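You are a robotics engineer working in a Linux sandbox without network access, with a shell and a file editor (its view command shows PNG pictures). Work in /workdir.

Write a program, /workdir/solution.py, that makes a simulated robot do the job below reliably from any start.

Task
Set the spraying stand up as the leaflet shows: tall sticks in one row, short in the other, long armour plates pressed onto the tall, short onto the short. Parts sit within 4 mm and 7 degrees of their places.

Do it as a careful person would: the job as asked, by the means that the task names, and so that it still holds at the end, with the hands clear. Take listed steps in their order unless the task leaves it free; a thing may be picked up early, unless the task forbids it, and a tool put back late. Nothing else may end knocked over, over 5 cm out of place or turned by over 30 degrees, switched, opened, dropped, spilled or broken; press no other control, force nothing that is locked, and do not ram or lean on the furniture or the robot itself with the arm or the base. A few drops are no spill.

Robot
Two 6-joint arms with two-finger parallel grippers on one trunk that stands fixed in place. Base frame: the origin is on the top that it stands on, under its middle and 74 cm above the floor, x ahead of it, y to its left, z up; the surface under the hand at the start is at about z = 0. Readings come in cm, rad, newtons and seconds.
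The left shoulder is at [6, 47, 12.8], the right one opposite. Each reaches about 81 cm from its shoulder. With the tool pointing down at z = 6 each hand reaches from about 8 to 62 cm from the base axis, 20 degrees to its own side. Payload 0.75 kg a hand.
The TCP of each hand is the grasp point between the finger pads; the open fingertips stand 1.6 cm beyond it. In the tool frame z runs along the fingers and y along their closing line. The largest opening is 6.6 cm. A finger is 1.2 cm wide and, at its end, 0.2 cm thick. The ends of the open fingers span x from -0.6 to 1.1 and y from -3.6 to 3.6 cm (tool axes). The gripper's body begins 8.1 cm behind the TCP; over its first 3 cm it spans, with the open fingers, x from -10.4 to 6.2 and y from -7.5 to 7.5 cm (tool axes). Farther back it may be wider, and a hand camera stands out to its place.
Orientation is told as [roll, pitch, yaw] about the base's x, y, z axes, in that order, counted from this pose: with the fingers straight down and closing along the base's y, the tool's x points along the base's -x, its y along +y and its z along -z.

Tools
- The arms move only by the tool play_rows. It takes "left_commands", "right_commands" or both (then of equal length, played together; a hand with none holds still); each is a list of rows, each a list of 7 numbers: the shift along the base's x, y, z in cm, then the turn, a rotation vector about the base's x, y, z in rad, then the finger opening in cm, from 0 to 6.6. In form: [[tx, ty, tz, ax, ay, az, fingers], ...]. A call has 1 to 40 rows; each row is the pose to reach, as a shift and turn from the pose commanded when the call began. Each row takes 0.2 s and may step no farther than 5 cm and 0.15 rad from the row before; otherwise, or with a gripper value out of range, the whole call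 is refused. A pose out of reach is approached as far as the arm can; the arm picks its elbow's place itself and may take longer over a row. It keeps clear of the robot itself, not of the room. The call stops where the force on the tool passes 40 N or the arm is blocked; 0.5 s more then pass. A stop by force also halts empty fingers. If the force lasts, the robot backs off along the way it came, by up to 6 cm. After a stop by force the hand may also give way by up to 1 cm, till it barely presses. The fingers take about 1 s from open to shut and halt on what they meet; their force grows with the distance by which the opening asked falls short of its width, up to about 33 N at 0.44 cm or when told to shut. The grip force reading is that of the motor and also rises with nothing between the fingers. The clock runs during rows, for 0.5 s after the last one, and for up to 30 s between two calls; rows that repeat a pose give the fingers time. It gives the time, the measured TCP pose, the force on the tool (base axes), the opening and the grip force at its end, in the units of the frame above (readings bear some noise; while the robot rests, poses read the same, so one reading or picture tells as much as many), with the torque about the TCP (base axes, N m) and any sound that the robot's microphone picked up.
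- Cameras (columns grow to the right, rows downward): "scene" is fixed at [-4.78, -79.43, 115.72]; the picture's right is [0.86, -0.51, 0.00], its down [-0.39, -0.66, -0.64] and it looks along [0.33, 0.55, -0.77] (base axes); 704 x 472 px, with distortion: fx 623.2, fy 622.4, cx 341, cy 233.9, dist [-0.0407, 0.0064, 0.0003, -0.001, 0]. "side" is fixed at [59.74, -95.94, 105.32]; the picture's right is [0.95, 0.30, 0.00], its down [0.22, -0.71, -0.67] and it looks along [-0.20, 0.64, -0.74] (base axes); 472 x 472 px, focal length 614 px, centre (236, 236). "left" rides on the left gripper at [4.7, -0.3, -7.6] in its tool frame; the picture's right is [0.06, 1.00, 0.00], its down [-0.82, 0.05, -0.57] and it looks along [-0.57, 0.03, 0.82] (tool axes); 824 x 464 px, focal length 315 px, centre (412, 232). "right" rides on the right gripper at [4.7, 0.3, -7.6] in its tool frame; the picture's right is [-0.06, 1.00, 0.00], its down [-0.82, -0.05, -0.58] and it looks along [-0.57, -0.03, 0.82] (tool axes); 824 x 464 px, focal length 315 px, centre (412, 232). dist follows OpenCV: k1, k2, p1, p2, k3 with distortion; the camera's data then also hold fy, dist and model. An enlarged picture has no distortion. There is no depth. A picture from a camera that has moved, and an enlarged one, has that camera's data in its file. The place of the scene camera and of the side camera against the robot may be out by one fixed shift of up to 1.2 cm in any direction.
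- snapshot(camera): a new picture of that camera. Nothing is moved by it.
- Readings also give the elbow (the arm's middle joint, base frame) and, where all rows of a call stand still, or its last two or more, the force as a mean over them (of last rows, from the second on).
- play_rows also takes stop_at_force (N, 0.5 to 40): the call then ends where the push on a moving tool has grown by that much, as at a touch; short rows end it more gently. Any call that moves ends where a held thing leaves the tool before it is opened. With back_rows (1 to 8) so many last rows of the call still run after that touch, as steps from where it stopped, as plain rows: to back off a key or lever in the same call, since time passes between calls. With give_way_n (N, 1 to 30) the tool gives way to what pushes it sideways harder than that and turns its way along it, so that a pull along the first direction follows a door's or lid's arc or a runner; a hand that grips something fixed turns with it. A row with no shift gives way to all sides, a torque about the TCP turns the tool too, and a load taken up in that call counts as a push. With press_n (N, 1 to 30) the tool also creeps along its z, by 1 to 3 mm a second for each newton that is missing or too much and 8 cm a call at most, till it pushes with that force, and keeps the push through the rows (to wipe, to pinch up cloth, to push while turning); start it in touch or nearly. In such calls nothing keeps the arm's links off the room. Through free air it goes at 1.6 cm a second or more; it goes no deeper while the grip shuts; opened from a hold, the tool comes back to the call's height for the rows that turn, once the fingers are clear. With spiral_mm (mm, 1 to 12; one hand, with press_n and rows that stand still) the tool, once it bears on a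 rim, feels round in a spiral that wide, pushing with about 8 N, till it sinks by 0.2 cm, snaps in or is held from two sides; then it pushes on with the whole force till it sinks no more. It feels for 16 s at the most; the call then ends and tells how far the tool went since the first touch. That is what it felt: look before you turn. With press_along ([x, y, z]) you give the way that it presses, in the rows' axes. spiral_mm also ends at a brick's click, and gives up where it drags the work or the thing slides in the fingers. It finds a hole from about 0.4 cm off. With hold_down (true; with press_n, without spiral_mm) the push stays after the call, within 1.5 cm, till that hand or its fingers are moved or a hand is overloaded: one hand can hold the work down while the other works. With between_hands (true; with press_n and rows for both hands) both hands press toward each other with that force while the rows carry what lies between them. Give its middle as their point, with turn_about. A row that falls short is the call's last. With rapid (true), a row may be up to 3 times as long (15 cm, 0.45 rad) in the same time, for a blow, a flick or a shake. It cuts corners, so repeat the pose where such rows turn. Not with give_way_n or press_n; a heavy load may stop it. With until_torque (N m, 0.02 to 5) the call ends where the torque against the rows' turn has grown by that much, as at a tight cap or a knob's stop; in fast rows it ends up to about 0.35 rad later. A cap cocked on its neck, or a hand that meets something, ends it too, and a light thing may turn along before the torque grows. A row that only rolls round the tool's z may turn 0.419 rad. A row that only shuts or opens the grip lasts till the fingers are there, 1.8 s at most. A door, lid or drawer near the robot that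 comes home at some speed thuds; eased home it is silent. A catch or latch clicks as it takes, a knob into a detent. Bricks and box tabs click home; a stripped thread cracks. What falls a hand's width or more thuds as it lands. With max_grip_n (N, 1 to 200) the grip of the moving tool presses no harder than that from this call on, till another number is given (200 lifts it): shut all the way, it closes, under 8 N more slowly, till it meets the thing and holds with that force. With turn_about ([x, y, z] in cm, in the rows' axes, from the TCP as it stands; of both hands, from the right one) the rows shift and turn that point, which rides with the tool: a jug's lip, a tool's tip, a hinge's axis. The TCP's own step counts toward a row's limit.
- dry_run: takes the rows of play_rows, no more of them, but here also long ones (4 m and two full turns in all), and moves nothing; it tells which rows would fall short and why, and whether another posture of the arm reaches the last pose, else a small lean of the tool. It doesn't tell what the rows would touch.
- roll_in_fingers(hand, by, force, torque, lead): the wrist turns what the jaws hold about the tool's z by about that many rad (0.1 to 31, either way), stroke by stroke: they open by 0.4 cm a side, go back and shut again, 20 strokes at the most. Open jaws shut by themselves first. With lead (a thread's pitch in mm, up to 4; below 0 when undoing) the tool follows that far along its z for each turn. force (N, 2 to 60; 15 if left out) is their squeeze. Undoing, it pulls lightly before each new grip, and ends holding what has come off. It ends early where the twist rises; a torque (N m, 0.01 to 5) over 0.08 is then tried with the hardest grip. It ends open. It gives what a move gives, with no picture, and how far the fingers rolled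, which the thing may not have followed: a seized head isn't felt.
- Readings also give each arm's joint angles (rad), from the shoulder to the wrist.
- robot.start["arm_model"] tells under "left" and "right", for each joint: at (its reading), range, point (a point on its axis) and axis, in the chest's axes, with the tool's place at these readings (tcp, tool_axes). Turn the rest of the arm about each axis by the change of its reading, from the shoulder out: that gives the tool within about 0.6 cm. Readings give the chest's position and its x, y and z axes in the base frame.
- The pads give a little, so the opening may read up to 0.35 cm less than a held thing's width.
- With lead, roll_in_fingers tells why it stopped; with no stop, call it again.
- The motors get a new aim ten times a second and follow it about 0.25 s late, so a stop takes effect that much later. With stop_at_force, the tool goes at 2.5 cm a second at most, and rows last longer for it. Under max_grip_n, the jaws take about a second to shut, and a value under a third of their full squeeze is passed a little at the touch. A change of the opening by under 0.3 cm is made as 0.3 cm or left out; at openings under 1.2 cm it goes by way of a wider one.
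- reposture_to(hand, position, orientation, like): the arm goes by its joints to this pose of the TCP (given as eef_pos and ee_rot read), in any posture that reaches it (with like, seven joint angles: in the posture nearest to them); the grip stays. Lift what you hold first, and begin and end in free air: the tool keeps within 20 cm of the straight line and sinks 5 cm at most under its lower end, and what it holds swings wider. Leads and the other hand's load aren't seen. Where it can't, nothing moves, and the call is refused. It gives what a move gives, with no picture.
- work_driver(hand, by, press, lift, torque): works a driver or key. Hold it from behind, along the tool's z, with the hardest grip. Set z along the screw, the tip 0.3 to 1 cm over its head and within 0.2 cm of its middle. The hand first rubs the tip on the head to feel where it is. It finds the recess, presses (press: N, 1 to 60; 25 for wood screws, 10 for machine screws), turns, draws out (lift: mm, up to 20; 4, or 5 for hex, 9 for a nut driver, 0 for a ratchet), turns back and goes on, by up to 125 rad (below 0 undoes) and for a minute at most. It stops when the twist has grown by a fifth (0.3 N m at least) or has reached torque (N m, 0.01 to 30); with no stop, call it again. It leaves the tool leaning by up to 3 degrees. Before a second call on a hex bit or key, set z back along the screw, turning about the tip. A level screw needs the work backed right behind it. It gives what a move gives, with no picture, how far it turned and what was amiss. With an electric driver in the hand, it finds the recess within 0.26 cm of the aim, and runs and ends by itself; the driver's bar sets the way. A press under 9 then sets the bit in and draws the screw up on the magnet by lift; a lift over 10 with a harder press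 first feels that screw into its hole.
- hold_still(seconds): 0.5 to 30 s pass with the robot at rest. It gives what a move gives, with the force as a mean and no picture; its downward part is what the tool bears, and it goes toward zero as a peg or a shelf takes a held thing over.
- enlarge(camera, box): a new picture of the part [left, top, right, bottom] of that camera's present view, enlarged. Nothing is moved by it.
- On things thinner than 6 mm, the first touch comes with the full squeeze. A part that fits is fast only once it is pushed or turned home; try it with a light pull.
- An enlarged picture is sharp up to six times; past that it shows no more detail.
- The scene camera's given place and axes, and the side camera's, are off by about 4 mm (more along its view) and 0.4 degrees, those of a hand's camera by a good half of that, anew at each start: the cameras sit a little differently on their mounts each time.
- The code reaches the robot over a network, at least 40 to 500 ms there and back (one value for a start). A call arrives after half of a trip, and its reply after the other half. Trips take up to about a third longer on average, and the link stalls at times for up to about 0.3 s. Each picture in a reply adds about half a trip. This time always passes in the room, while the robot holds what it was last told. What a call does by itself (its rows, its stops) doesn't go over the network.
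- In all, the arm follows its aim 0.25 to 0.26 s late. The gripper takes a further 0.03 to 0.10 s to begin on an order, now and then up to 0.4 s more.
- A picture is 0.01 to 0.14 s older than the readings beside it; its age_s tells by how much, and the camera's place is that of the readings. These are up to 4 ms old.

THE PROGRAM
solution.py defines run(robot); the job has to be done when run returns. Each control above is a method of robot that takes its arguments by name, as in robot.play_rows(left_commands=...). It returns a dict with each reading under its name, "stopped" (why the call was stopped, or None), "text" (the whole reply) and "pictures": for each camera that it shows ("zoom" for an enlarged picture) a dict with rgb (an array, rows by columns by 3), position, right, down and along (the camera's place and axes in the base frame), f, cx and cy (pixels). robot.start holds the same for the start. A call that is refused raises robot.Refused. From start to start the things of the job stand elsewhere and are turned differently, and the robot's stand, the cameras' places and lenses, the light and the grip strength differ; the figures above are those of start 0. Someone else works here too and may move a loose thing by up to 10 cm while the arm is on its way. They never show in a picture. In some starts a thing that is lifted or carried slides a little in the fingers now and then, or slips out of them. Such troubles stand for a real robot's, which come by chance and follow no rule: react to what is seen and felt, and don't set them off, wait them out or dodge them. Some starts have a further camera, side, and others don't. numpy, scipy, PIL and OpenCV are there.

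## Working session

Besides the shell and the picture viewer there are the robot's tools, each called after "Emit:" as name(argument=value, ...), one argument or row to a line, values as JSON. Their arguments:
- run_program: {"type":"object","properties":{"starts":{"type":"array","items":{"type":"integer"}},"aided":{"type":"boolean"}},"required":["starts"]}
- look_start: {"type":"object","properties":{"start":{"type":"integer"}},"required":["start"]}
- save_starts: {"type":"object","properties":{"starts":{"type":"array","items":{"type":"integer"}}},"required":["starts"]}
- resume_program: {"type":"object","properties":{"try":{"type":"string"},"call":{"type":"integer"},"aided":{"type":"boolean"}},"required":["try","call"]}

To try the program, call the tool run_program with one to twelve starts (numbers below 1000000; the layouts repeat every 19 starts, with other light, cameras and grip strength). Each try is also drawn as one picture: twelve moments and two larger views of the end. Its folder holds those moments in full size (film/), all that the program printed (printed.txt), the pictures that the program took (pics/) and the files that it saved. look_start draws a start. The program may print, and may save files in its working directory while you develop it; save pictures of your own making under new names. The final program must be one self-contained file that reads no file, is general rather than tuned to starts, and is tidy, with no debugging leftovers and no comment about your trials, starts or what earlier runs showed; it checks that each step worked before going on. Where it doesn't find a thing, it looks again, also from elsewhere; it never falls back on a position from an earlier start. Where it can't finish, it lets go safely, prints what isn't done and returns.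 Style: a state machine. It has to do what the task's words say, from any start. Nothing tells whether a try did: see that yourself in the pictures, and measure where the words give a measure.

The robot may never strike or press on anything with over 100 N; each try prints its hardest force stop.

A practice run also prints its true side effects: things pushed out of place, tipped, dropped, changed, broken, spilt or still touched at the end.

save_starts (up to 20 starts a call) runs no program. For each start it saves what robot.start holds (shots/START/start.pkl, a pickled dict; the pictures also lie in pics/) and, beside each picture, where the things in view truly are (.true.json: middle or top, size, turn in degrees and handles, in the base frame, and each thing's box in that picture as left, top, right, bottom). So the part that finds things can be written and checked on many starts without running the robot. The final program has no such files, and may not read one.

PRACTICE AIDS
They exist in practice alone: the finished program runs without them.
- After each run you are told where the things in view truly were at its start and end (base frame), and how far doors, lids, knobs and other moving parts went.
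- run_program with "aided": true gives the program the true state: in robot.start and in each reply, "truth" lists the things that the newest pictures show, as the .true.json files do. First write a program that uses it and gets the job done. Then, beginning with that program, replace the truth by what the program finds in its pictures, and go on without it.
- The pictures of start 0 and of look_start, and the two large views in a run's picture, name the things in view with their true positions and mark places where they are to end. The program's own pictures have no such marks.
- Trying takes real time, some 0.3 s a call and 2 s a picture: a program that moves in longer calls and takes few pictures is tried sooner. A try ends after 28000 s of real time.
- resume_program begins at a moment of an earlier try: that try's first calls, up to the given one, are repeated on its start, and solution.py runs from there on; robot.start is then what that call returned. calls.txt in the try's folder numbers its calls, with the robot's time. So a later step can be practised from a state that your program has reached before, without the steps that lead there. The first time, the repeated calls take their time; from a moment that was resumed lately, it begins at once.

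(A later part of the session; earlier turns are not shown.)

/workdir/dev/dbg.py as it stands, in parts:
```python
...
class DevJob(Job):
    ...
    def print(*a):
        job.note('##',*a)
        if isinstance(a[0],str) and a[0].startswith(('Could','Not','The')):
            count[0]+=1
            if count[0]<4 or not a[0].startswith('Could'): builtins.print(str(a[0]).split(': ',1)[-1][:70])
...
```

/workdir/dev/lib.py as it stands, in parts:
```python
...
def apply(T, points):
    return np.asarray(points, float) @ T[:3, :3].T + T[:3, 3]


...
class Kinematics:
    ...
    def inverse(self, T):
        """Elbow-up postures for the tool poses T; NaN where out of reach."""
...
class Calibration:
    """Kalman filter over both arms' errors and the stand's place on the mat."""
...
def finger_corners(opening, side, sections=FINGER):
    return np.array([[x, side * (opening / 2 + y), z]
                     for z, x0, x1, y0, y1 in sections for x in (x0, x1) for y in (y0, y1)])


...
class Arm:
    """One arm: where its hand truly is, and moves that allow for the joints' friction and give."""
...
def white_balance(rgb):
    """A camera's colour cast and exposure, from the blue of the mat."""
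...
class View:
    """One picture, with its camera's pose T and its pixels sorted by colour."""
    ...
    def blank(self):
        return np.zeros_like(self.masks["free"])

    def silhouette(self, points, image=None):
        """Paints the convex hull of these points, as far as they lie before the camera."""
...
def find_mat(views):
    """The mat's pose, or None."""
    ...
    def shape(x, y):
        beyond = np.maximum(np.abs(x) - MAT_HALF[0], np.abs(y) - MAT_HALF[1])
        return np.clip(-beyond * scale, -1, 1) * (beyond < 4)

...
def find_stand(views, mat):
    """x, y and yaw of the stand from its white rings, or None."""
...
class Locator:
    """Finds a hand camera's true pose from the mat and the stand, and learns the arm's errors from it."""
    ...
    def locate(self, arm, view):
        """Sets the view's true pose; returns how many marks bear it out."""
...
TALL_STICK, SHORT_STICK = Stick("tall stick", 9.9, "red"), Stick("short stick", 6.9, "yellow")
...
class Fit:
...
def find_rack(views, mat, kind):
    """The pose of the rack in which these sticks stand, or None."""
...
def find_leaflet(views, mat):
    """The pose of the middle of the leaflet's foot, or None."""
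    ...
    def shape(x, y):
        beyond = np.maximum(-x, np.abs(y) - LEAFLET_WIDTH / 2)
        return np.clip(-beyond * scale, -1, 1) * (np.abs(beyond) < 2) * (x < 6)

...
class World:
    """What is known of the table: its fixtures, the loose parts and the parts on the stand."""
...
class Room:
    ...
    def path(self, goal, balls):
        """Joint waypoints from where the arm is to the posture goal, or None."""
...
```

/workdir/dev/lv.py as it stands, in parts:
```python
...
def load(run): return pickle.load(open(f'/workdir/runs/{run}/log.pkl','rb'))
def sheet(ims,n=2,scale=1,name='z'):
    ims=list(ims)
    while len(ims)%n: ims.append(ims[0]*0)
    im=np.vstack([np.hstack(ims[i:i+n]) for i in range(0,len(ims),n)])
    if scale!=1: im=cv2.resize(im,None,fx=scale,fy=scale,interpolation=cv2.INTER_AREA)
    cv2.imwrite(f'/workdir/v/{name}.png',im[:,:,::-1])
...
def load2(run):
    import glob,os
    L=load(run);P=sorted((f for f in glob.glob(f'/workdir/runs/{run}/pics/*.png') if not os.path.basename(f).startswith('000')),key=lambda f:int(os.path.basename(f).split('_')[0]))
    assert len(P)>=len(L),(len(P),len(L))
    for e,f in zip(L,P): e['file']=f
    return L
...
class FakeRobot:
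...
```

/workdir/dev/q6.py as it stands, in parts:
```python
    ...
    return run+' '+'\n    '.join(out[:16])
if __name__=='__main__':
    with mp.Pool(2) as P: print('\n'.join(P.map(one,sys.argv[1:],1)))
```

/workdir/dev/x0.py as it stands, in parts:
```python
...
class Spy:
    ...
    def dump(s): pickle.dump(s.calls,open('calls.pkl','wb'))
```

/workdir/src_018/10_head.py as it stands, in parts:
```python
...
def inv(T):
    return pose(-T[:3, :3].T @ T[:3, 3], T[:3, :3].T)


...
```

```bash
cd /workdir; mkdir -p v; cat > dev/sheet.py <<'E'
import sys,cv2,numpy as np,glob,os
run=sys.argv[1];ids=[int(x) for x in sys.argv[2].split(',')];cols=int(sys.argv[3]) if len(sys.argv)>3 else 3
ims=[]
for i in ids:
    f=[g for g in glob.glob(f'/workdir/runs/{run}/pics/*.png') if int(os.path.basename(g).split('_')[0])==i][0]
    im=cv2.imread(f)[0:400,112:712];cv2.putText(im,os.path.basename(f)[:-4],(5,20),0,0.7,(0,255,255),2);ims.append(im)
while len(ims)%cols: ims.append(0*ims[0])
S=np.vstack([np.hstack(ims[k:k+cols]) for k in range(0,len(ims),cols)])
s=min(1,1600/S.shape[1]);cv2.imwrite('/workdir/v/sheet.png',cv2.resize(S,None,fx=s,fy=s,interpolation=cv2.INTER_AREA))
E
python3 dev/sheet.py 038_start126 446,452,456,471,473,475,479,483,487,498,502,504 3
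```

```text
(no output)
```

View /workdir/v/sheet.png

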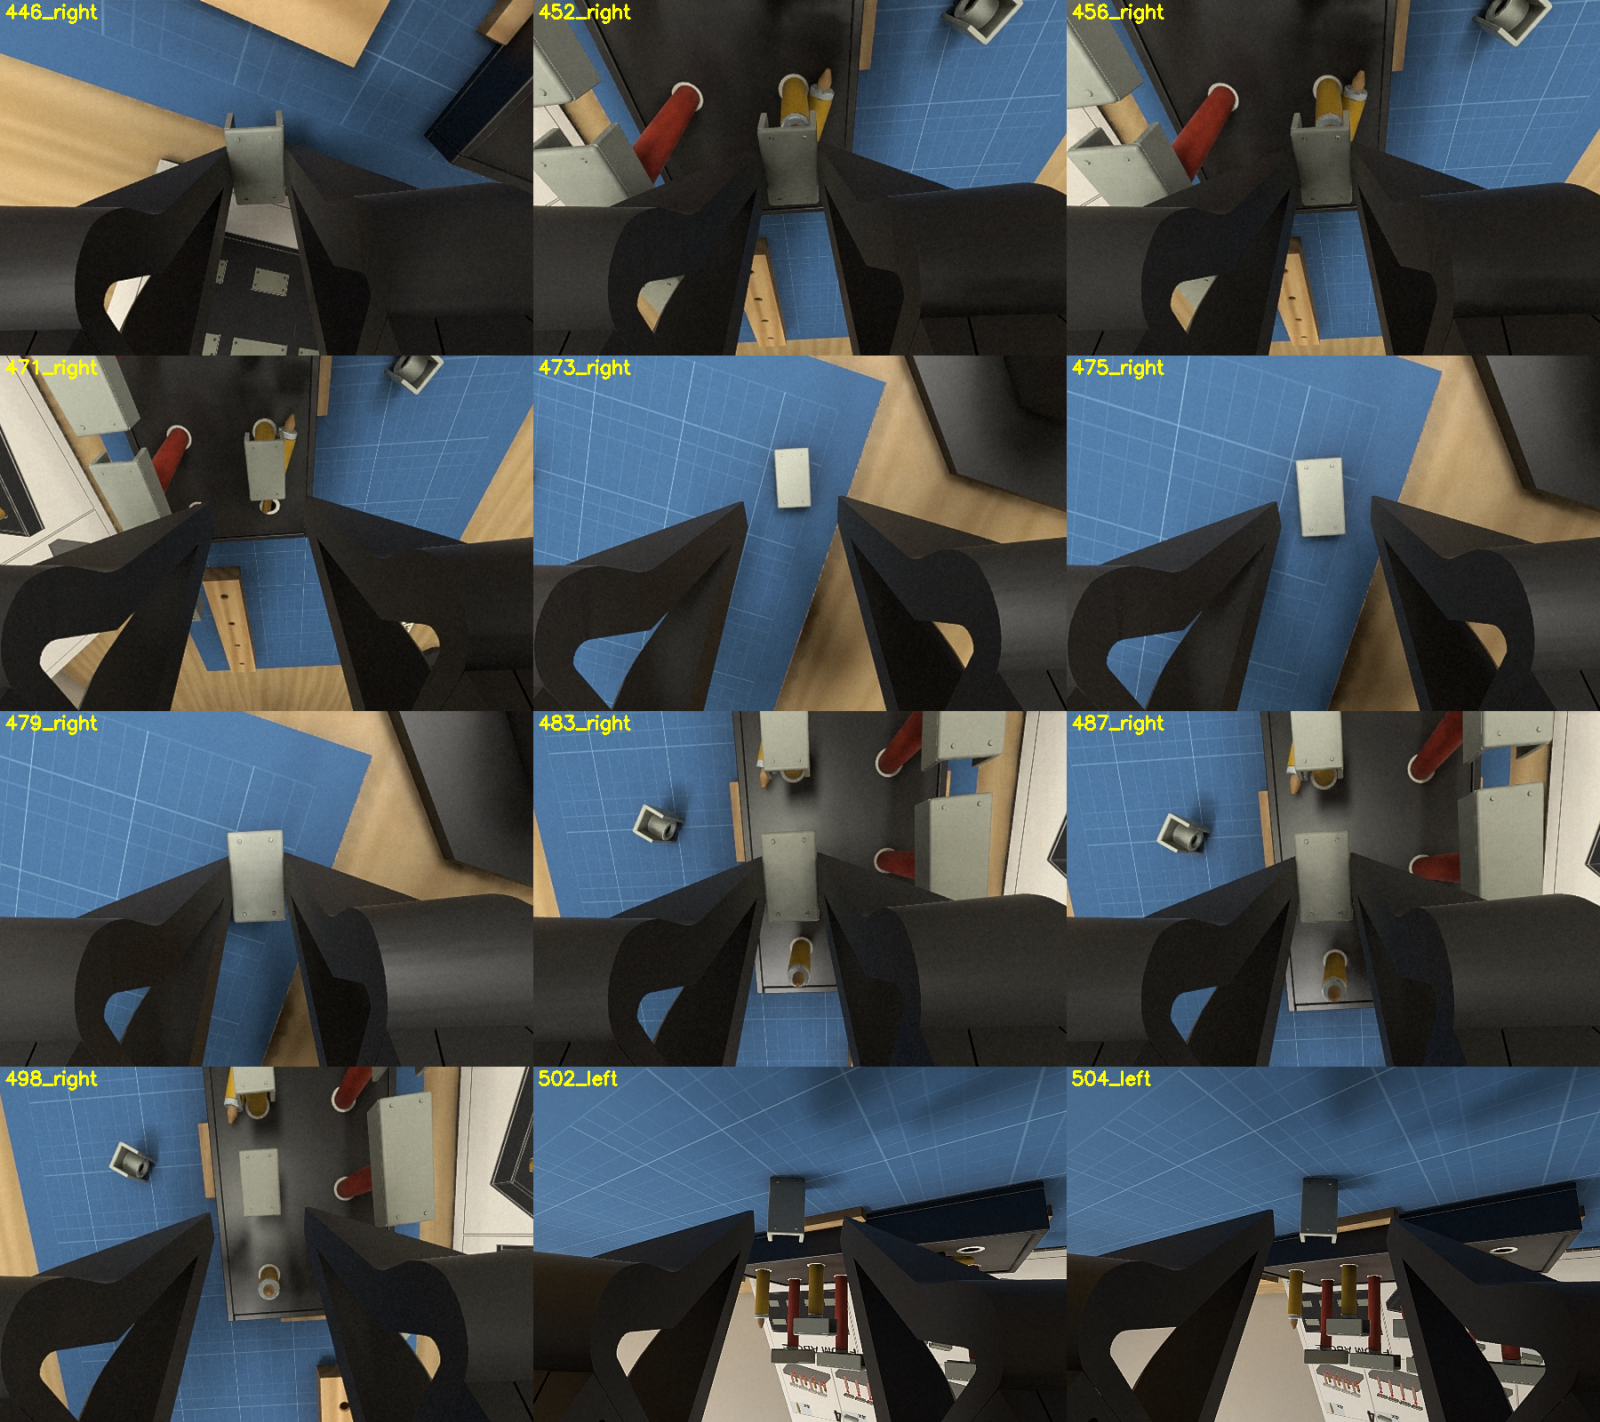

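```bash
cd /workdir; python3 dev/sheet.py 038_start126 304,307,312,324,326,328,335,338,340,346,348,350,358,360,362,370,373,376,379,383,387,397,399,405,415,425,427,433 4
```

```text
(no output)
```

View /workdir/v/sheet.png

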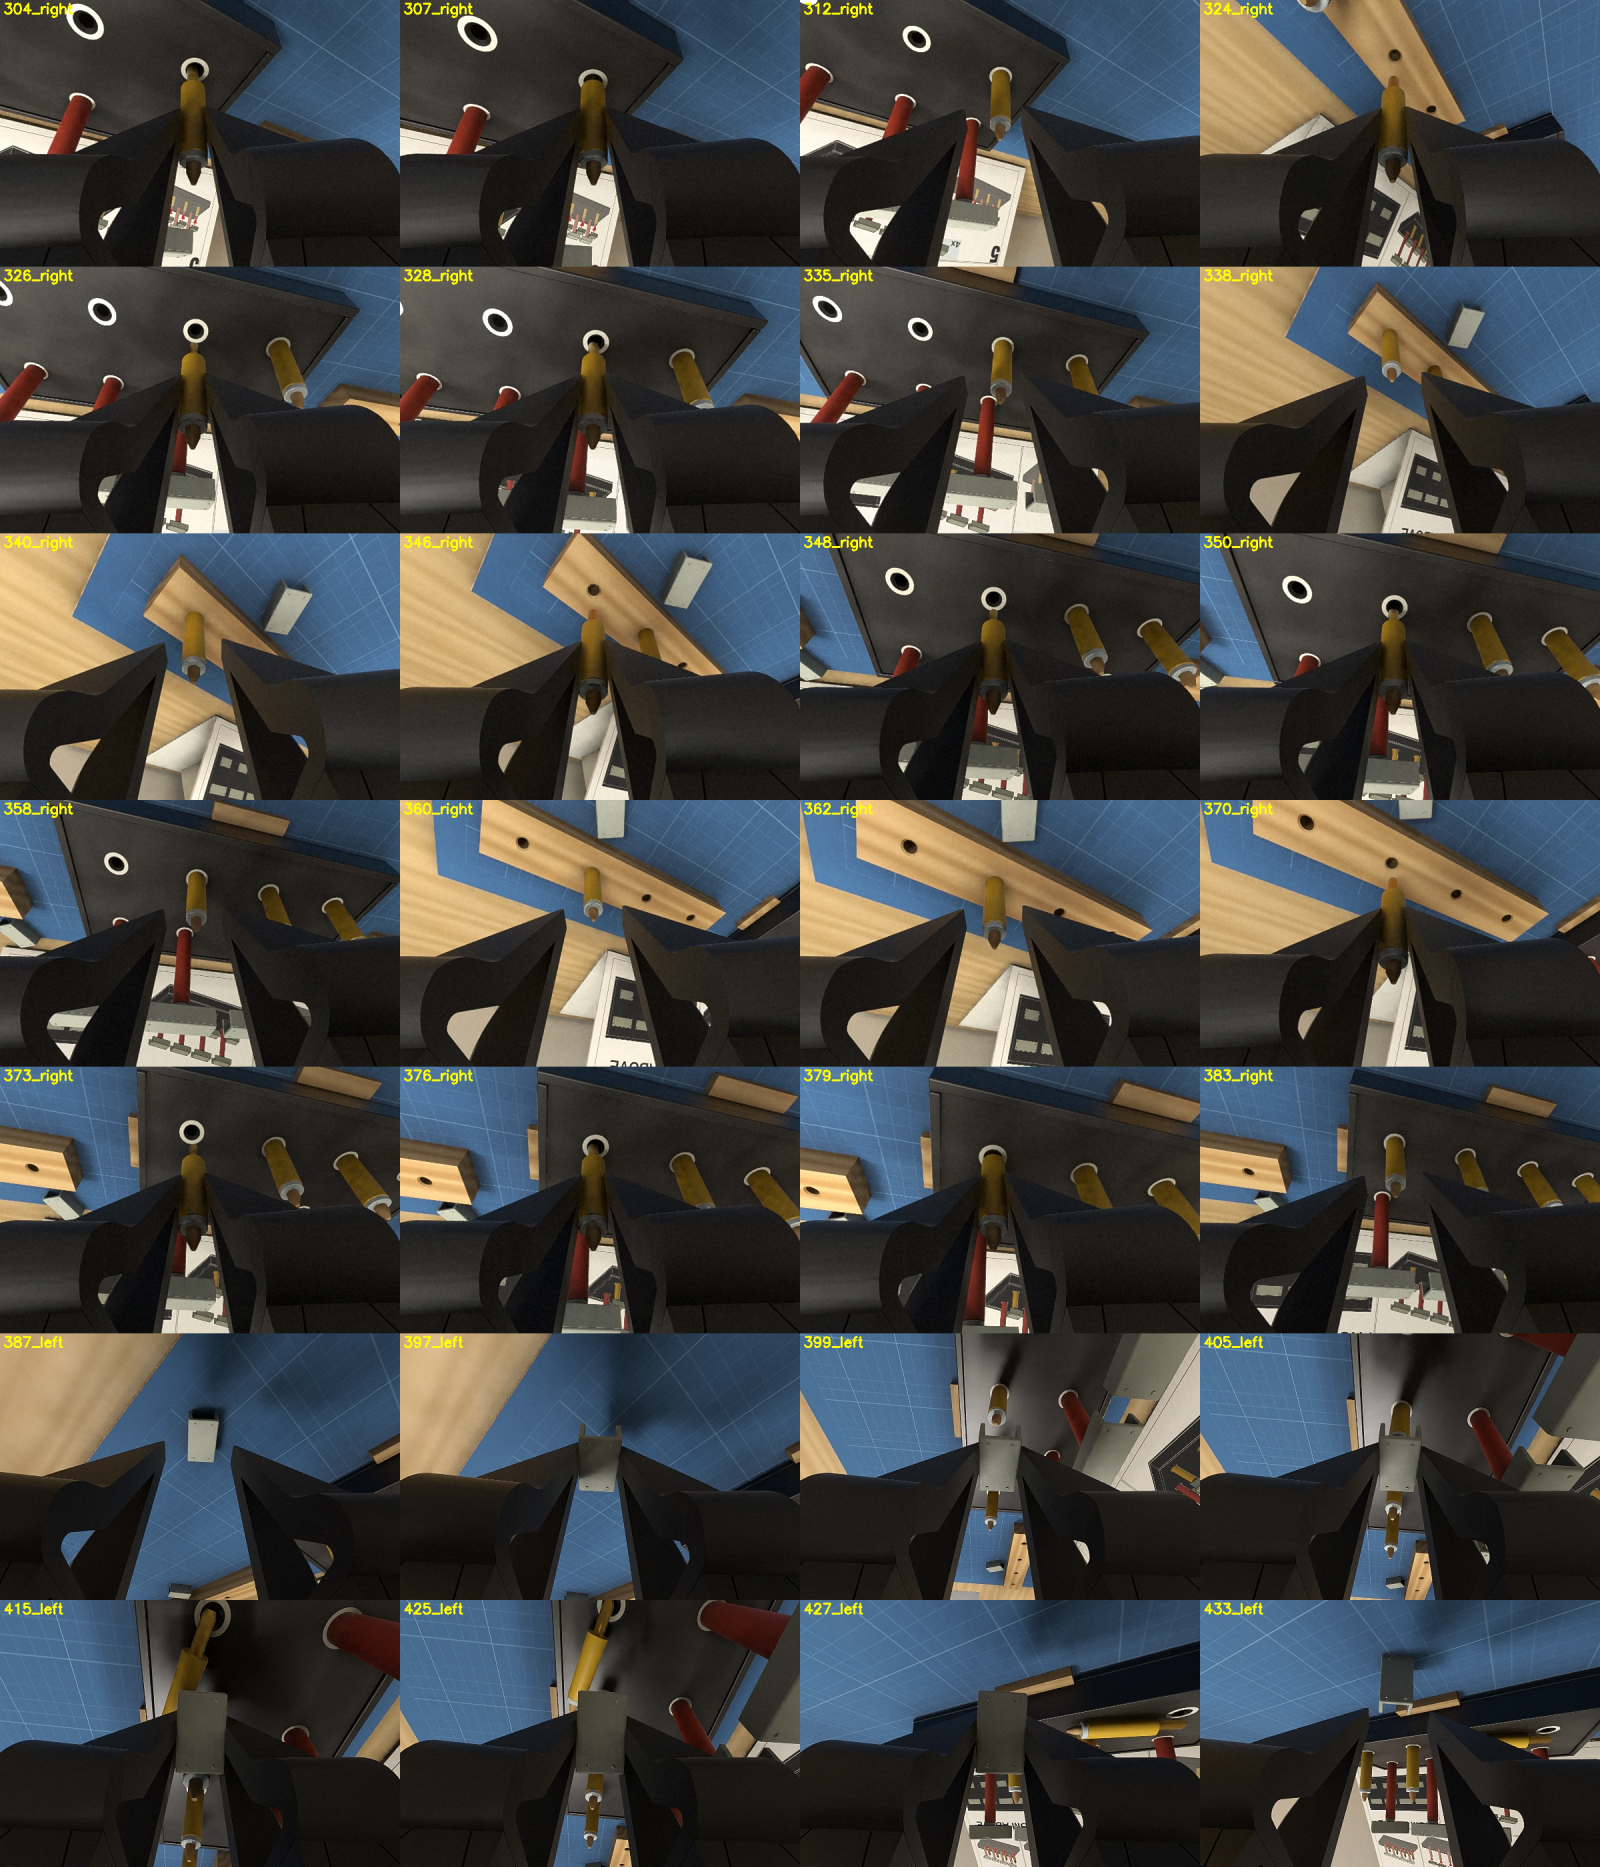

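```bash
cd /workdir; python3 dev/sheet.py 038_start126 508,510,514,519,522,525,531,535,542,548,550,554,569,571,573,576,578,586,589,594,597,599,604,608,611,613,616,620 4
```

```text
(no output)
```

View /workdir/v/sheet.png

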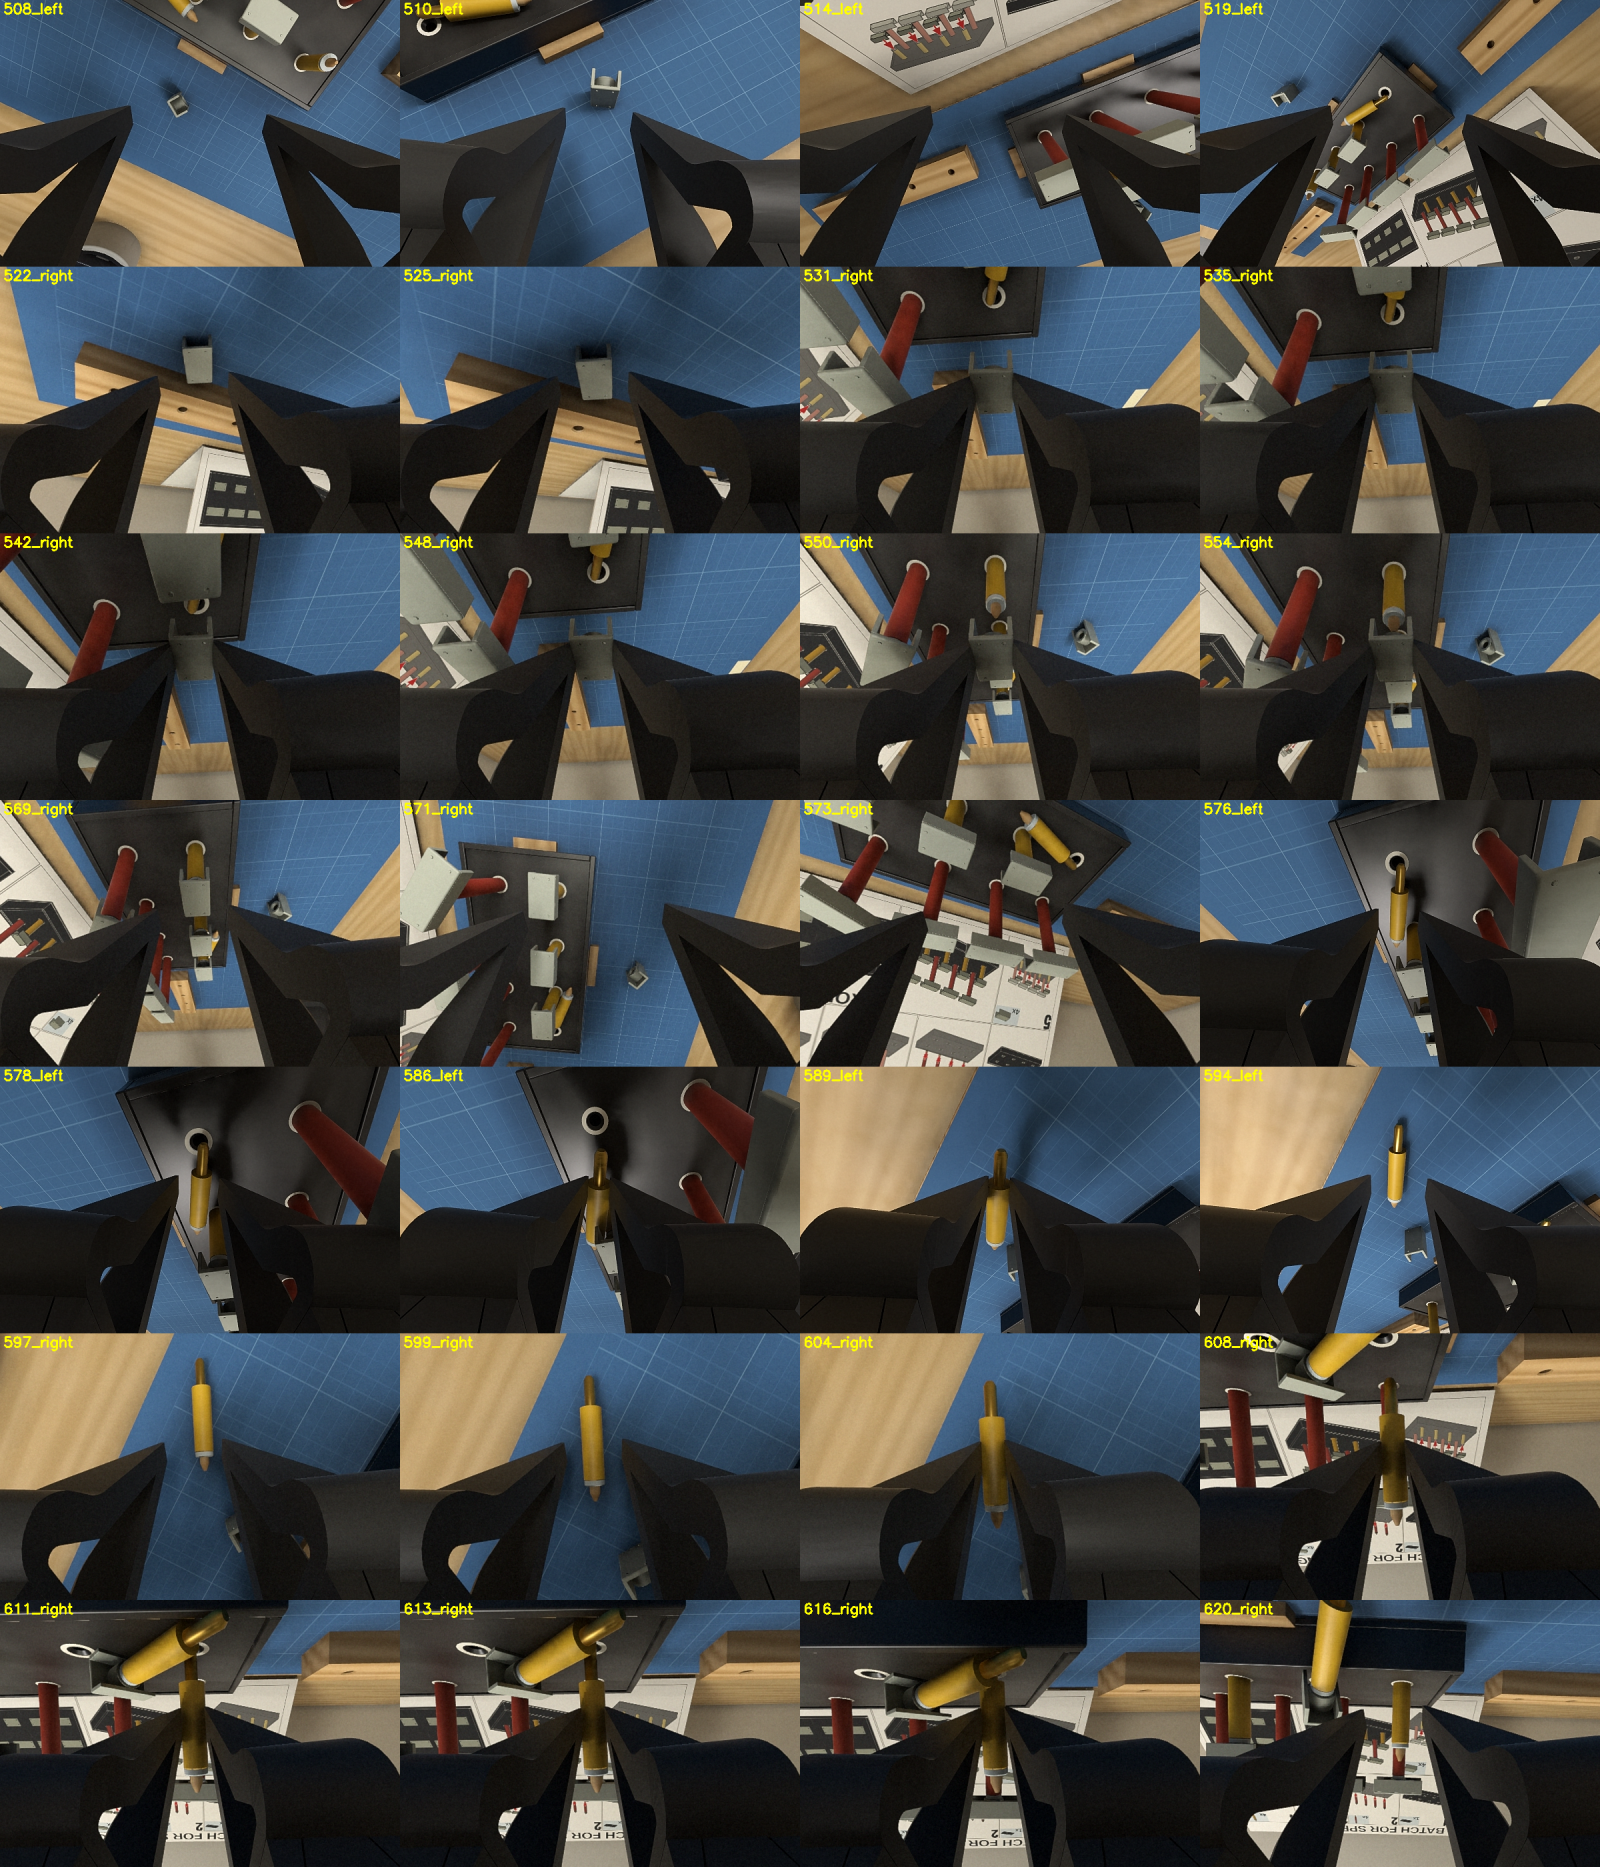

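```bash
cd /workdir/dev; cat lv.py; cat t3.py; cat t5.py; cat ed.py; ls ../runs | cut -d_ -f1 | uniq -c | tail -14 | tr '\n' ' '; cat ../runs/038_start126/pics/425_left.json
```

```text
import pickle,numpy as np,sys,cv2,json,time
sys.path.insert(0,'/workdir/dev')
from lib import *
np.set_printoptions(precision=2,suppress=True,linewidth=200)
def mkview(e):
    v=View(e['p'],e['bal']);v.T=e['T'];v.tool=e['tool'];v.raw=e['p']['rgb'];v.tag=e.get('tag','');v.e=e
    if e['p']['f']<400: v.hide_fingers(e['opening'])
    return v
def load(run): return pickle.load(open(f'/workdir/runs/{run}/log.pkl','rb'))
def sheet(ims,n=2,scale=1,name='z'):
    ims=list(ims)
    while len(ims)%n: ims.append(ims[0]*0)
    im=np.vstack([np.hstack(ims[i:i+n]) for i in range(0,len(ims),n)])
    if scale!=1: im=cv2.resize(im,None,fx=scale,fy=scale,interpolation=cv2.INTER_AREA)
    cv2.imwrite(f'/workdir/v/{name}.png',im[:,:,::-1])
def drawbox(im,v,T,half,col=(0,255,0),k=1,o=(0,0)):
    import itertools
    C=np.array(list(itertools.product((-1,1),repeat=3)))
    for i in range(8):
        for j in range(i):
            if np.abs(C[i]-C[j]).sum()==2:
                p=(v.project(apply(T,np.linspace(C[i],C[j],12)*half))-o+0.5)*k-0.5;p=p[np.isfinite(p).all(1)&(np.abs(p)<5000).all(1)]
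                if len(p)>1: cv2.polylines(im,[(p*16).astype(np.int32)],False,col,1,cv2.LINE_AA,4)
def truth(s):
    import re
    out=[];on=False
    for l in open('/workdir/v/a1.txt'):
        if l.startswith('start'): on=int(l.split()[1])==s%19;continue
        if on:
            m=re.match(r'\s*(\w+) .*?(\w+) (\[.*?\]) (\[.*?\]) (\S+) (\S+)',l);out.append((m[1]+' '+m[2],np.array(eval(m[3])),float(m[5]),float(m[6]),eval(m[4])))
    return out
def mkworld(L):
    S=L[-1]['stand'];cal=Calibration(('left','right'),np.r_[S[:2,3],np.arctan2(S[1,0],S[0,0])])
    return World(cal,L[0]['mat'],[(6,47,0),(6,-47,0)])
KINDS={k.name:k for k in STEPS}
def load2(run):
    import glob,os
    L=load(run);P=sorted((f for f in glob.glob(f'/workdir/runs/{run}/pics/*.png') if not os.path.basename(f).startswith('000')),key=lambda f:int(os.path.basename(f).split('_')[0]))
    assert len(P)>=len(L),(len(P),len(L))
    for e,f in zip(L,P): e['file']=f
    return L
def view2(e):
    p=json.load(open(e['file'][:-3]+'json'));p['rgb']=cv2.imread(e['file'])[:,:,::-1]
    v=View(p,e['bal']);v.T=e['T'];v.tool=e['tool'];v.raw=np.ascontiguousarray(p['rgb']);v.e=e;v.marks=e['marks'];v.hide_fingers(e['opening']);v.blend_label(e['mat']);return v
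class FakeArm:
    def __init__(s,y): s.kin=type('K',(),dict(shoulder=np.array([6,y,12.8])))
def world2(e,parts=True):
    S=e['stand'];cal=Calibration(('left','right'),np.r_[S[:2,3],np.arctan2(S[1,0],S[0,0])])
    w=World(cal,e['mat'],[FakeArm(47),FakeArm(-47)]);w.racks={KINDS[k]:r for k,r in e['racks'].items()};w.leaflet=e['leaflet']
    if parts:
        w.loose=[Part(KINDS[k],T) for k,T in e['loose']];w.mounted={(KINDS[k],i):Part(KINDS[k],w.seat(KINDS[k],i)) for k,i in e['mounted']}
    return w
def to_true(e,start):
    T=truth(start);m=np.mean([t[1][:2] for t in T if 'stick' in t[0]],0)-[8.65,0]
    return flat_pose(*m,0)@inv(e['mat'])
def tname(t): n=t['name'].split();return n[0]+' '+n[-1]
def crop_draw(v,centre,half,k,draw):
    c=v.project(centre);o=np.maximum((c-half).astype(int),0);im=np.zeros((2*half,2*half,3),np.uint8);a=v.raw[o[1]:o[1]+2*half,o[0]:o[0]+2*half];im[:a.shape[0],:a.shape[1]]=a
    im=cv2.resize(im,None,fx=k,fy=k,interpolation=cv2.INTER_CUBIC)
    def dots(P,col):
        for p in v.project(P):
            if np.isfinite(p).all(): cv2.circle(im,tuple(((p-o+.5)*k-.5).round().astype(int)),1,col,-1)
    draw(dots);return im
def outline_pts(kind,T,v): return apply(T,kind.outline(apply(inv(T),v.eye))[0])

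def plot(x,y,c=None,xr=None,yr=None,title='',w=300,h=300):
    x,y=np.asarray(x,float),np.asarray(y,float);xr=xr or (np.nanmin(x),np.nanmax(x)+1e-9);yr=yr or (np.nanmin(y),np.nanmax(y)+1e-9)
    im=np.full((h,w,3),255,np.uint8);X=lambda v:int((v-xr[0])/(xr[1]-xr[0])*(w-1));Y=lambda v:int((yr[1]-v)/(yr[1]-yr[0])*(h-1))
    for v in np.linspace(*yr,9): cv2.line(im,(0,Y(v)),(w,Y(v)),(220,220,220))
    cv2.line(im,(X(0),0),(X(0),h),(150,150,150));cv2.line(im,(0,Y(0)),(w,Y(0)),(150,150,150));cv2.rectangle(im,(0,0),(w-1,h-1),(0,0,0))
    c=np.zeros(len(x)) if c is None else np.asarray(c,float);c=(c-c.min())/(np.ptp(c)+1e-9)
    for a,b,k in zip(x,y,c):
        if np.isfinite(a+b): cv2.circle(im,(X(a),Y(np.clip(b,*yr))),2,(int(255*k),60,int(255-255*k)),-1)
    cv2.putText(im,f'{title} y{yr[0]:.3g}..{yr[1]:.3g}',(4,14),0,0.45,(0,0,0),1,cv2.LINE_AA);return im
class FakeRobot:
    def __init__(s,n): s.start=pickle.load(open(f'/workdir/shots/{n%19}/start.pkl','rb'))
def world3(e,st):
    """world with real arms at a log entry"""
    w=world2(e);w.calibration.x=e['x'].copy();r=FakeRobot(st);w.arms=[Arm(r,h,w.calibration) for h in('left','right')]
    for a in w.arms: a.q=a.kin.inverse(pose(a.kin.shoulder+(27,0,11),tool_rotation(0,10*DEG)))
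    a=w.arms[e['arm']=='right'];a.q=e['q'];a.opening=e['opening'];return w,a
def yl(T):
    z=T[:3,2];y=T[:3,1];h=np.arctan2(-y[0],y[1]);d=np.array([np.cos(h),np.sin(h),0]);return f'{h/DEG:.0f}/{np.arctan2(z@d,-z[2])/DEG:.0f}'
from lv import *
import re,glob,os
# where do ejected sticks come to rest (mat frame)?
for d in sorted(sum((glob.glob(f'/workdir/runs/{p}_start*') for p in sys.argv[1].split(',')),[])):
    if not os.path.exists(d+'/calls.pkl') or not os.path.exists(d+'/trace.txt'): continue
    C=pickle.load(open(d+'/calls.pkl','rb'));L=pickle.load(open(d+'/log.pkl','rb'))
    if not L or not C[5][2].get('truth'): continue
    M=L[-1]['mat'];seen={};lf=L[-1]['leaflet']
    for i,(f,k,r) in enumerate(C):
        for t in r.get('truth') or []:
            if 'stick' in t['name'] and t['tilt']>45 and t['centre'][2]<4.5:
                key=(t['name'][0],*np.round(t['centre'],0));seen.setdefault(key,[0,t,i])[0]+=1
    out=[f"{t['name'][0]}{apply(inv(M),t['centre']).round(1).tolist()} y{t['yaw']:.0f} n{n}" for n,t,i in seen.values() if n>8]
    done=[l for l in open(d+'/printed.txt') if 'Not done' in l or 'set up' in l]
    if out: print(d[-11:],'OK' if done and 'set up' in done[-1] else 'no' if done else '??','leaf',None if lf is None else apply(inv(M),lf[:3,3])[:2].round(1),'mat',M[:2,3].round(0),'; '.join(out[:5]))
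from lv import *
import re,glob,collections,os
rows=[]
for d in sorted(sum((glob.glob(f'/workdir/runs/{p}_start*') for p in sys.argv[1].split(',')),[])):
    if not os.path.exists(d+'/calls.pkl') or not os.path.exists(d+'/trace.txt'): continue
    C=pickle.load(open(d+'/calls.pkl','rb'));L=pickle.load(open(d+'/log.pkl','rb'));stn=int(d.split('start')[-1])
    if not L or not C[5][2].get('truth'): continue
    ev=[(m[1],m[2],int(m[3]),int(m[4]),int(m[5])) for m in re.finditer(r'(?m)^(\w+)>(\w+) call (\d+)-(\d+) look (\d+)',open(d+'/trace.txt').read())]
    if not any(e[0]=='INSERT' for e in ev): continue
    S0=L[min(len(L)-1,30)]['stand'];H=apply(S0,HOLES)
    D=[]
    for f,k,r in C[::10]:
        for t in r.get('truth') or []:
            if 'stick' in t['name'] and t['centre'][2] in(6.5,5.0) and t['tilt']==0:
                x=np.array(t['centre'])[:2]-H[:,:2];x=x[np.linalg.norm(x,axis=1).argmin()]
                if np.linalg.norm(x)<2.3: D.append(x)
    if not D: continue
    H=H+np.r_[np.median(D,0),0]
    def sticks(i):
        out={}
        for t in C[i][2].get('truth') or []:
            if 'stick' in t['name'] and abs(t['centre'][2]-(6.5 if t['name'][0]=='t' else 5))<0.9:
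                x=np.linalg.norm(np.array(t['centre'])[:2]-H[:,:2],axis=1)
                if x.min()<0.9: out[int(x.argmin())]=t
        return out
    pf=True;info={};line=[]
    for st,nx,a,b,lk in ev:
        if st=='GRIP': pf=True
        if st not in('INSERT','TRY_ON','PRESS','RELEASE','TAP'): continue
        e=L[lk-1];b=min(b,len(C))
        if e['hold']: h=int(np.linalg.norm(apply(e['stand'],HOLES)[:,:2]-(e['tool']@e['hold'][1])[:2,3],axis=1).argmin())
        elif st not in('TAP','RELEASE'): continue
        prev=sticks(a-1);first=prev;J=0;gone=0;JJ=collections.Counter()
        for i in range(a,b):
            cur=sticks(i)
            for k,t in prev.items():
                if k==h: continue
                if k in cur: JJ[k]=max(JJ[k],abs((cur[k]['yaw']-t['yaw']+180)%360-180));J=max(J,JJ[k])
                elif sum('stick' in x['name'] for x in C[i][2]['truth'] or [])==8: gone+=1;JJ[k]=999
            prev=cur
        jolt=J>3 or gone>0
        if jolt and len(sys.argv)>3:
            pl=[np.array(t['centre']) for t in C[a-1][2]['truth'] if 'plate' in t['name'] and t['centre'][2]>8]
            print(d[-12:].replace('_start',' '),st[:3],h,' '.join(('p' if any(np.linalg.norm((p-H[k])[:2])<1 for p in pl) else 'T' if info.get(k,{}).get('touched') else 'f')+str(int(JJ[k])) for k in sorted(first) if k!=h))
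        if st=='INSERT' and nx=='RELEASE' and h in prev:
            w,arm=world3(e,stn);k=KINDS[e['hold'][0]];HT=e['hold'][1];arm.read(C[b-1][2]) if C[b-1][0]=='play_rows' else None
            pinch=apply(HT,apply(inv(HT),Hold.PADS[:3,3])*EZ)
            info[h]=dict(rtilt=prev[h]['tilt'],rdz=round(prev[h]['centre'][2]-(6.5 if k.name[0]=='t' else 5),1),lat=(apply(arm.tool,pinch)-apply(e['stand'],HOLES[h]))[:2],rarm=e['arm'],R=arm.tool[:3,:3],ryaw=prev[h]['yaw'],rF=C[b-1][2].get(e['arm']+'_force'),touched=0,shaken=0,fyaw=min([t for t in C[a-1][2]['truth'] if 'stick' in t['name']] or [dict(yaw=np.nan,centre=0)],key=lambda t:np.linalg.norm((t['centre']-H[h])[:2]))['yaw'],rcall=b)
        if st in('TRY_ON','PRESS') and h in first and h in info and not(st=='PRESS' and any(x[0]=='TRY_ON' for x in ev)):
            rows.append(dict(info[h],run=d[-12:],h=h,pf=pf,jolt=jolt,gone=gone,J=J,yaw=first[h]['yaw'],tilt=first[h]['tilt'],c=np.array(first[h]['centre'])-H[h],a=a,arm=e['arm'],nb=len(first)-1,syaw=np.degrees(np.arctan2(e['stand'][1,0],e['stand'][0,0])),plate=[(lambda t:(np.array(t['centre'])-np.array(first[h]['centre']),t['tilt'],t['yaw']))(min([t for t in C[i][2]['truth'] if 'plate' in t['name']] or [dict(centre=[0,0,0],tilt=0,yaw=0)],key=lambda t:np.linalg.norm(t['centre']-H[h]-7*EZ))) for i in range(a-1,min(a+4,b))],ftz=first[h].get('foot_top_z')))
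            line.append(f"{'*' if jolt else ''}{'!'*gone}{'P' if pf else ''}{'' if info[h]['touched'] else 'S'}{h}")
            info[h]['touched']+=1;pf=False
        elif jolt: line.append(f"[{st} {h} J{J:.0f}{'!'*gone} @{a}]")
        if jolt:
            for k in info:
                if k!=h: info[k]['shaken']+=1
    if len(sys.argv)>2 and sys.argv[2] in d: print(d[-3:],' '.join(line))
pickle.dump(rows,open('/workdir/v/t5.pkl','wb'))
def sub(p,*pairs):
    p='/workdir/'+p;s=open(p).read()
    for a,b in zip(pairs[::2],pairs[1::2]):
        assert s.count(a)==1,(p,a,s.count(a))
        s=s.replace(a,b)
    open(p,'w').write(s)
def between(p,a,b,new):
    p='/workdir/'+p;s=open(p).read();i=s.index(a);j=s.index(b,i+1);open(p,'w').write(s[:i]+new+s[j:])
      1 025       1 026       1 027      12 028      12 029      12 030      12 031      10 032      12 033      12 034      12 035       8 036       6 037      12 038 {"position": [34.27, 9.11, 16.76], "right": [0.9954, 0.0266, -0.0923], "down": [0.0808, -0.7523, 0.6539], "along": [-0.052, -0.6582, -0.751], "f": 314.8, "cx": 412.0, "cy": 232.0, "age_s": 0.086}
```

```bash
cd /workdir/dev; cat > rp.py <<'E'
from lv import *
import glob,os
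def pic(f):
    p=json.load(open(f[:-3]+'json'));p['rgb']=cv2.imread(f)[:,:,::-1];return p
def replay(run,upto=10**9):
    d=f'/workdir/runs/{run}/pics';n=int(run.split('start')[1]);R=FakeRobot(n)
    P={c:pic(f'{d}/000_{c}.png') for c in('scene','side','left','right') if os.path.exists(f'{d}/000_{c}.png')}
    bal={c:white_balance(p['rgb']) for c,p in P.items()}
    mat=find_mat([View(P[c],bal[c]) for c in('scene','side') if c in P])
    cal=Calibration(('left','right'),np.r_[mat[:2,3],0]);arms={h:Arm(R,h,cal) for h in('left','right')}
    w=World(cal,mat,list(arms.values()));loc=Locator(cal,mat,list(arms.values()));out=[];seen=[]
    for f in sorted((f for f in glob.glob(d+'/*.png') if not os.path.basename(f).startswith('000')),key=lambda f:int(os.path.basename(f).split('_')[0])):
        i,h=os.path.basename(f)[:-4].split('_');i=int(i)
        if i>upto: break
        if h not in arms: continue
        p=pic(f);a=arms[h];bal[h]=white_balance(p['rgb']) if bal[h] is None else bal[h];v=View(p,bal[h]);a.q=a.kin.inverse(v.T@inv(a.eye));a.looks=9
        v.tool=v.T@inv(a.eye);dark=v.masks['dark']>127
        def sc(o):
            c=v.blank()
            for s in(-1,1): v.silhouette(apply(v.tool,finger_corners(o,s)),c)
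            return (dark*2.-1)[c>0].sum()
        a.opening=max((0,1.1,1.7,2.2,2.7,3.3,4.3,5.3,6.6),key=sc);v.marks=loc.locate(a,v)
        if not loc.stand_known:
            seen.append(v)
            if len(seen)==12:
                cal.x[:3]=find_stand(seen,mat);loc.stand_known=True;w.leaflet=find_leaflet(seen,mat);w.racks={k:find_rack(seen,mat,k) for k in(TALL_STICK,SHORT_STICK)}
        out.append(dict(i=i,file=f,arm=h,T=v.T,tool=v.tool,q=a.q,opening=a.opening,marks=v.marks,stand=cal.stand,mat=mat,bal=bal[h],racks={k.name:r for k,r in w.racks.items()},leaflet=w.leaflet,loose=[],mounted=[],hold=None,x=cal.x.copy()))
    pickle.dump(out,open(f'/workdir/runs/{run}/replay.pkl','wb'));return out
if __name__=='__main__':
    print([(e['i'],e['marks']) for e in replay(sys.argv[1])])
E
time python3 rp.py 038_start126 | cut -c1-2500
```

```text
[(4, 461), (6, 450), (11, 340), (13, 291), (16, 310), (19, 135), (23, 491), (25, 483), (29, 347), (32, 263), (34, 291), (37, 121), (41, 115), (44, 94), (53, 68), (55, 275), (58, 258), (61, 257), (65, 242), (71, 292), (73, 119), (76, 112), (83, 91), (85, 218), (88, 208), (92, 199), (97, 257), (99, 230), (102, 162), (110, 191), (112, 236), (114, 213), (119, 173), (124, 222), (127, 203), (129, 129), (138, 159), (140, 259), (143, 226), (147, 178), (152, 213), (156, 265), (158, 175), (163, 149), (166, 260), (170, 242), (172, 245), (182, 366), (185, 54), (187, 0), (192, 29), (194, 245), (199, 245), (214, 277), (218, 27), (220, 25), (226, 26), (229, 245), (233, 225), (235, 220), (251, 281), (255, 212), (257, 110), (262, 149), (264, 200), (269, 188), (281, 193), (285, 257), (287, 231), (294, 177), (297, 216), (301, 195), (304, 198), (307, 187), (312, 219), (314, 228), (316, 152), (324, 203), (326, 201), (328, 190), (331, 162), (335, 218),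 (338, 202), (340, 121), (346, 158), (348, 179), (350, 170), (353, 135), (358, 211), (360, 152), (362, 108), (370, 136), (373, 161), (376, 149), (379, 128), (383, 201), (387, 224), (389, 201), (397, 150), (399, 247), (405, 225), (415, 176), (425, 208), (427, 253), (433, 309), (435, 452), (439, 56), (441, 50), (446, 56), (448, 215), (452, 219), (456, 220), (471, 308), (473, 154), (475, 98), (479, 106), (483, 186), (487, 158), (498, 249), (502, 356), (504, 320), (508, 382), (510, 218), (512, 244), (514, 428), (517, 66), (519, 308), (522, 144), (525, 118), (529, 155), (531, 214), (533, 211), (535, 206), (542, 181), (548, 214), (550, 215), (554, 195), (569, 238), (571, 452), (573, 278), (576, 289), (578, 241), (586, 244), (589, 188), (594, 311), (597, 128), (599, 100), (604, 105), (608, 73), (611, 105), (613, 101), (616, 84), (620, 159), (623, 217), (625, 242), (628, 341), (630, 352), (632, 314), (636, 343), (640, 350), (642, 361), (644, 557), (647, 302), (649, 241), (653, 371), (656, 132), (663, 138), (667, 245), (669, 209), (676, 208), (679, 220), (688, 235), (690, 204), (693, 158), (702, 133), (704, 212), (709, 216), (718, 327), (720, 281), (723, 229), (730, 236), (733, 311), (744, 309), (747, 294), (754, 314), (756, 512), (760, 269), (770, 282), (773, 395), (775, 522), (777, 429), (779, 391), (781, 379), (783, 421), (785, 485), (787, 438), (789, 346), (791, 266), (793, 228), (795, 478), (797, 338), (802, 380), (804, 182), (809, 308), (811, 297), (813, 305), (815, 396), (817, 338), (821, 334), (823, 456), (826, 586), (829, 249), (8
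real	0m31.265s
user	0m30.494s
sys	0m1.047s
```

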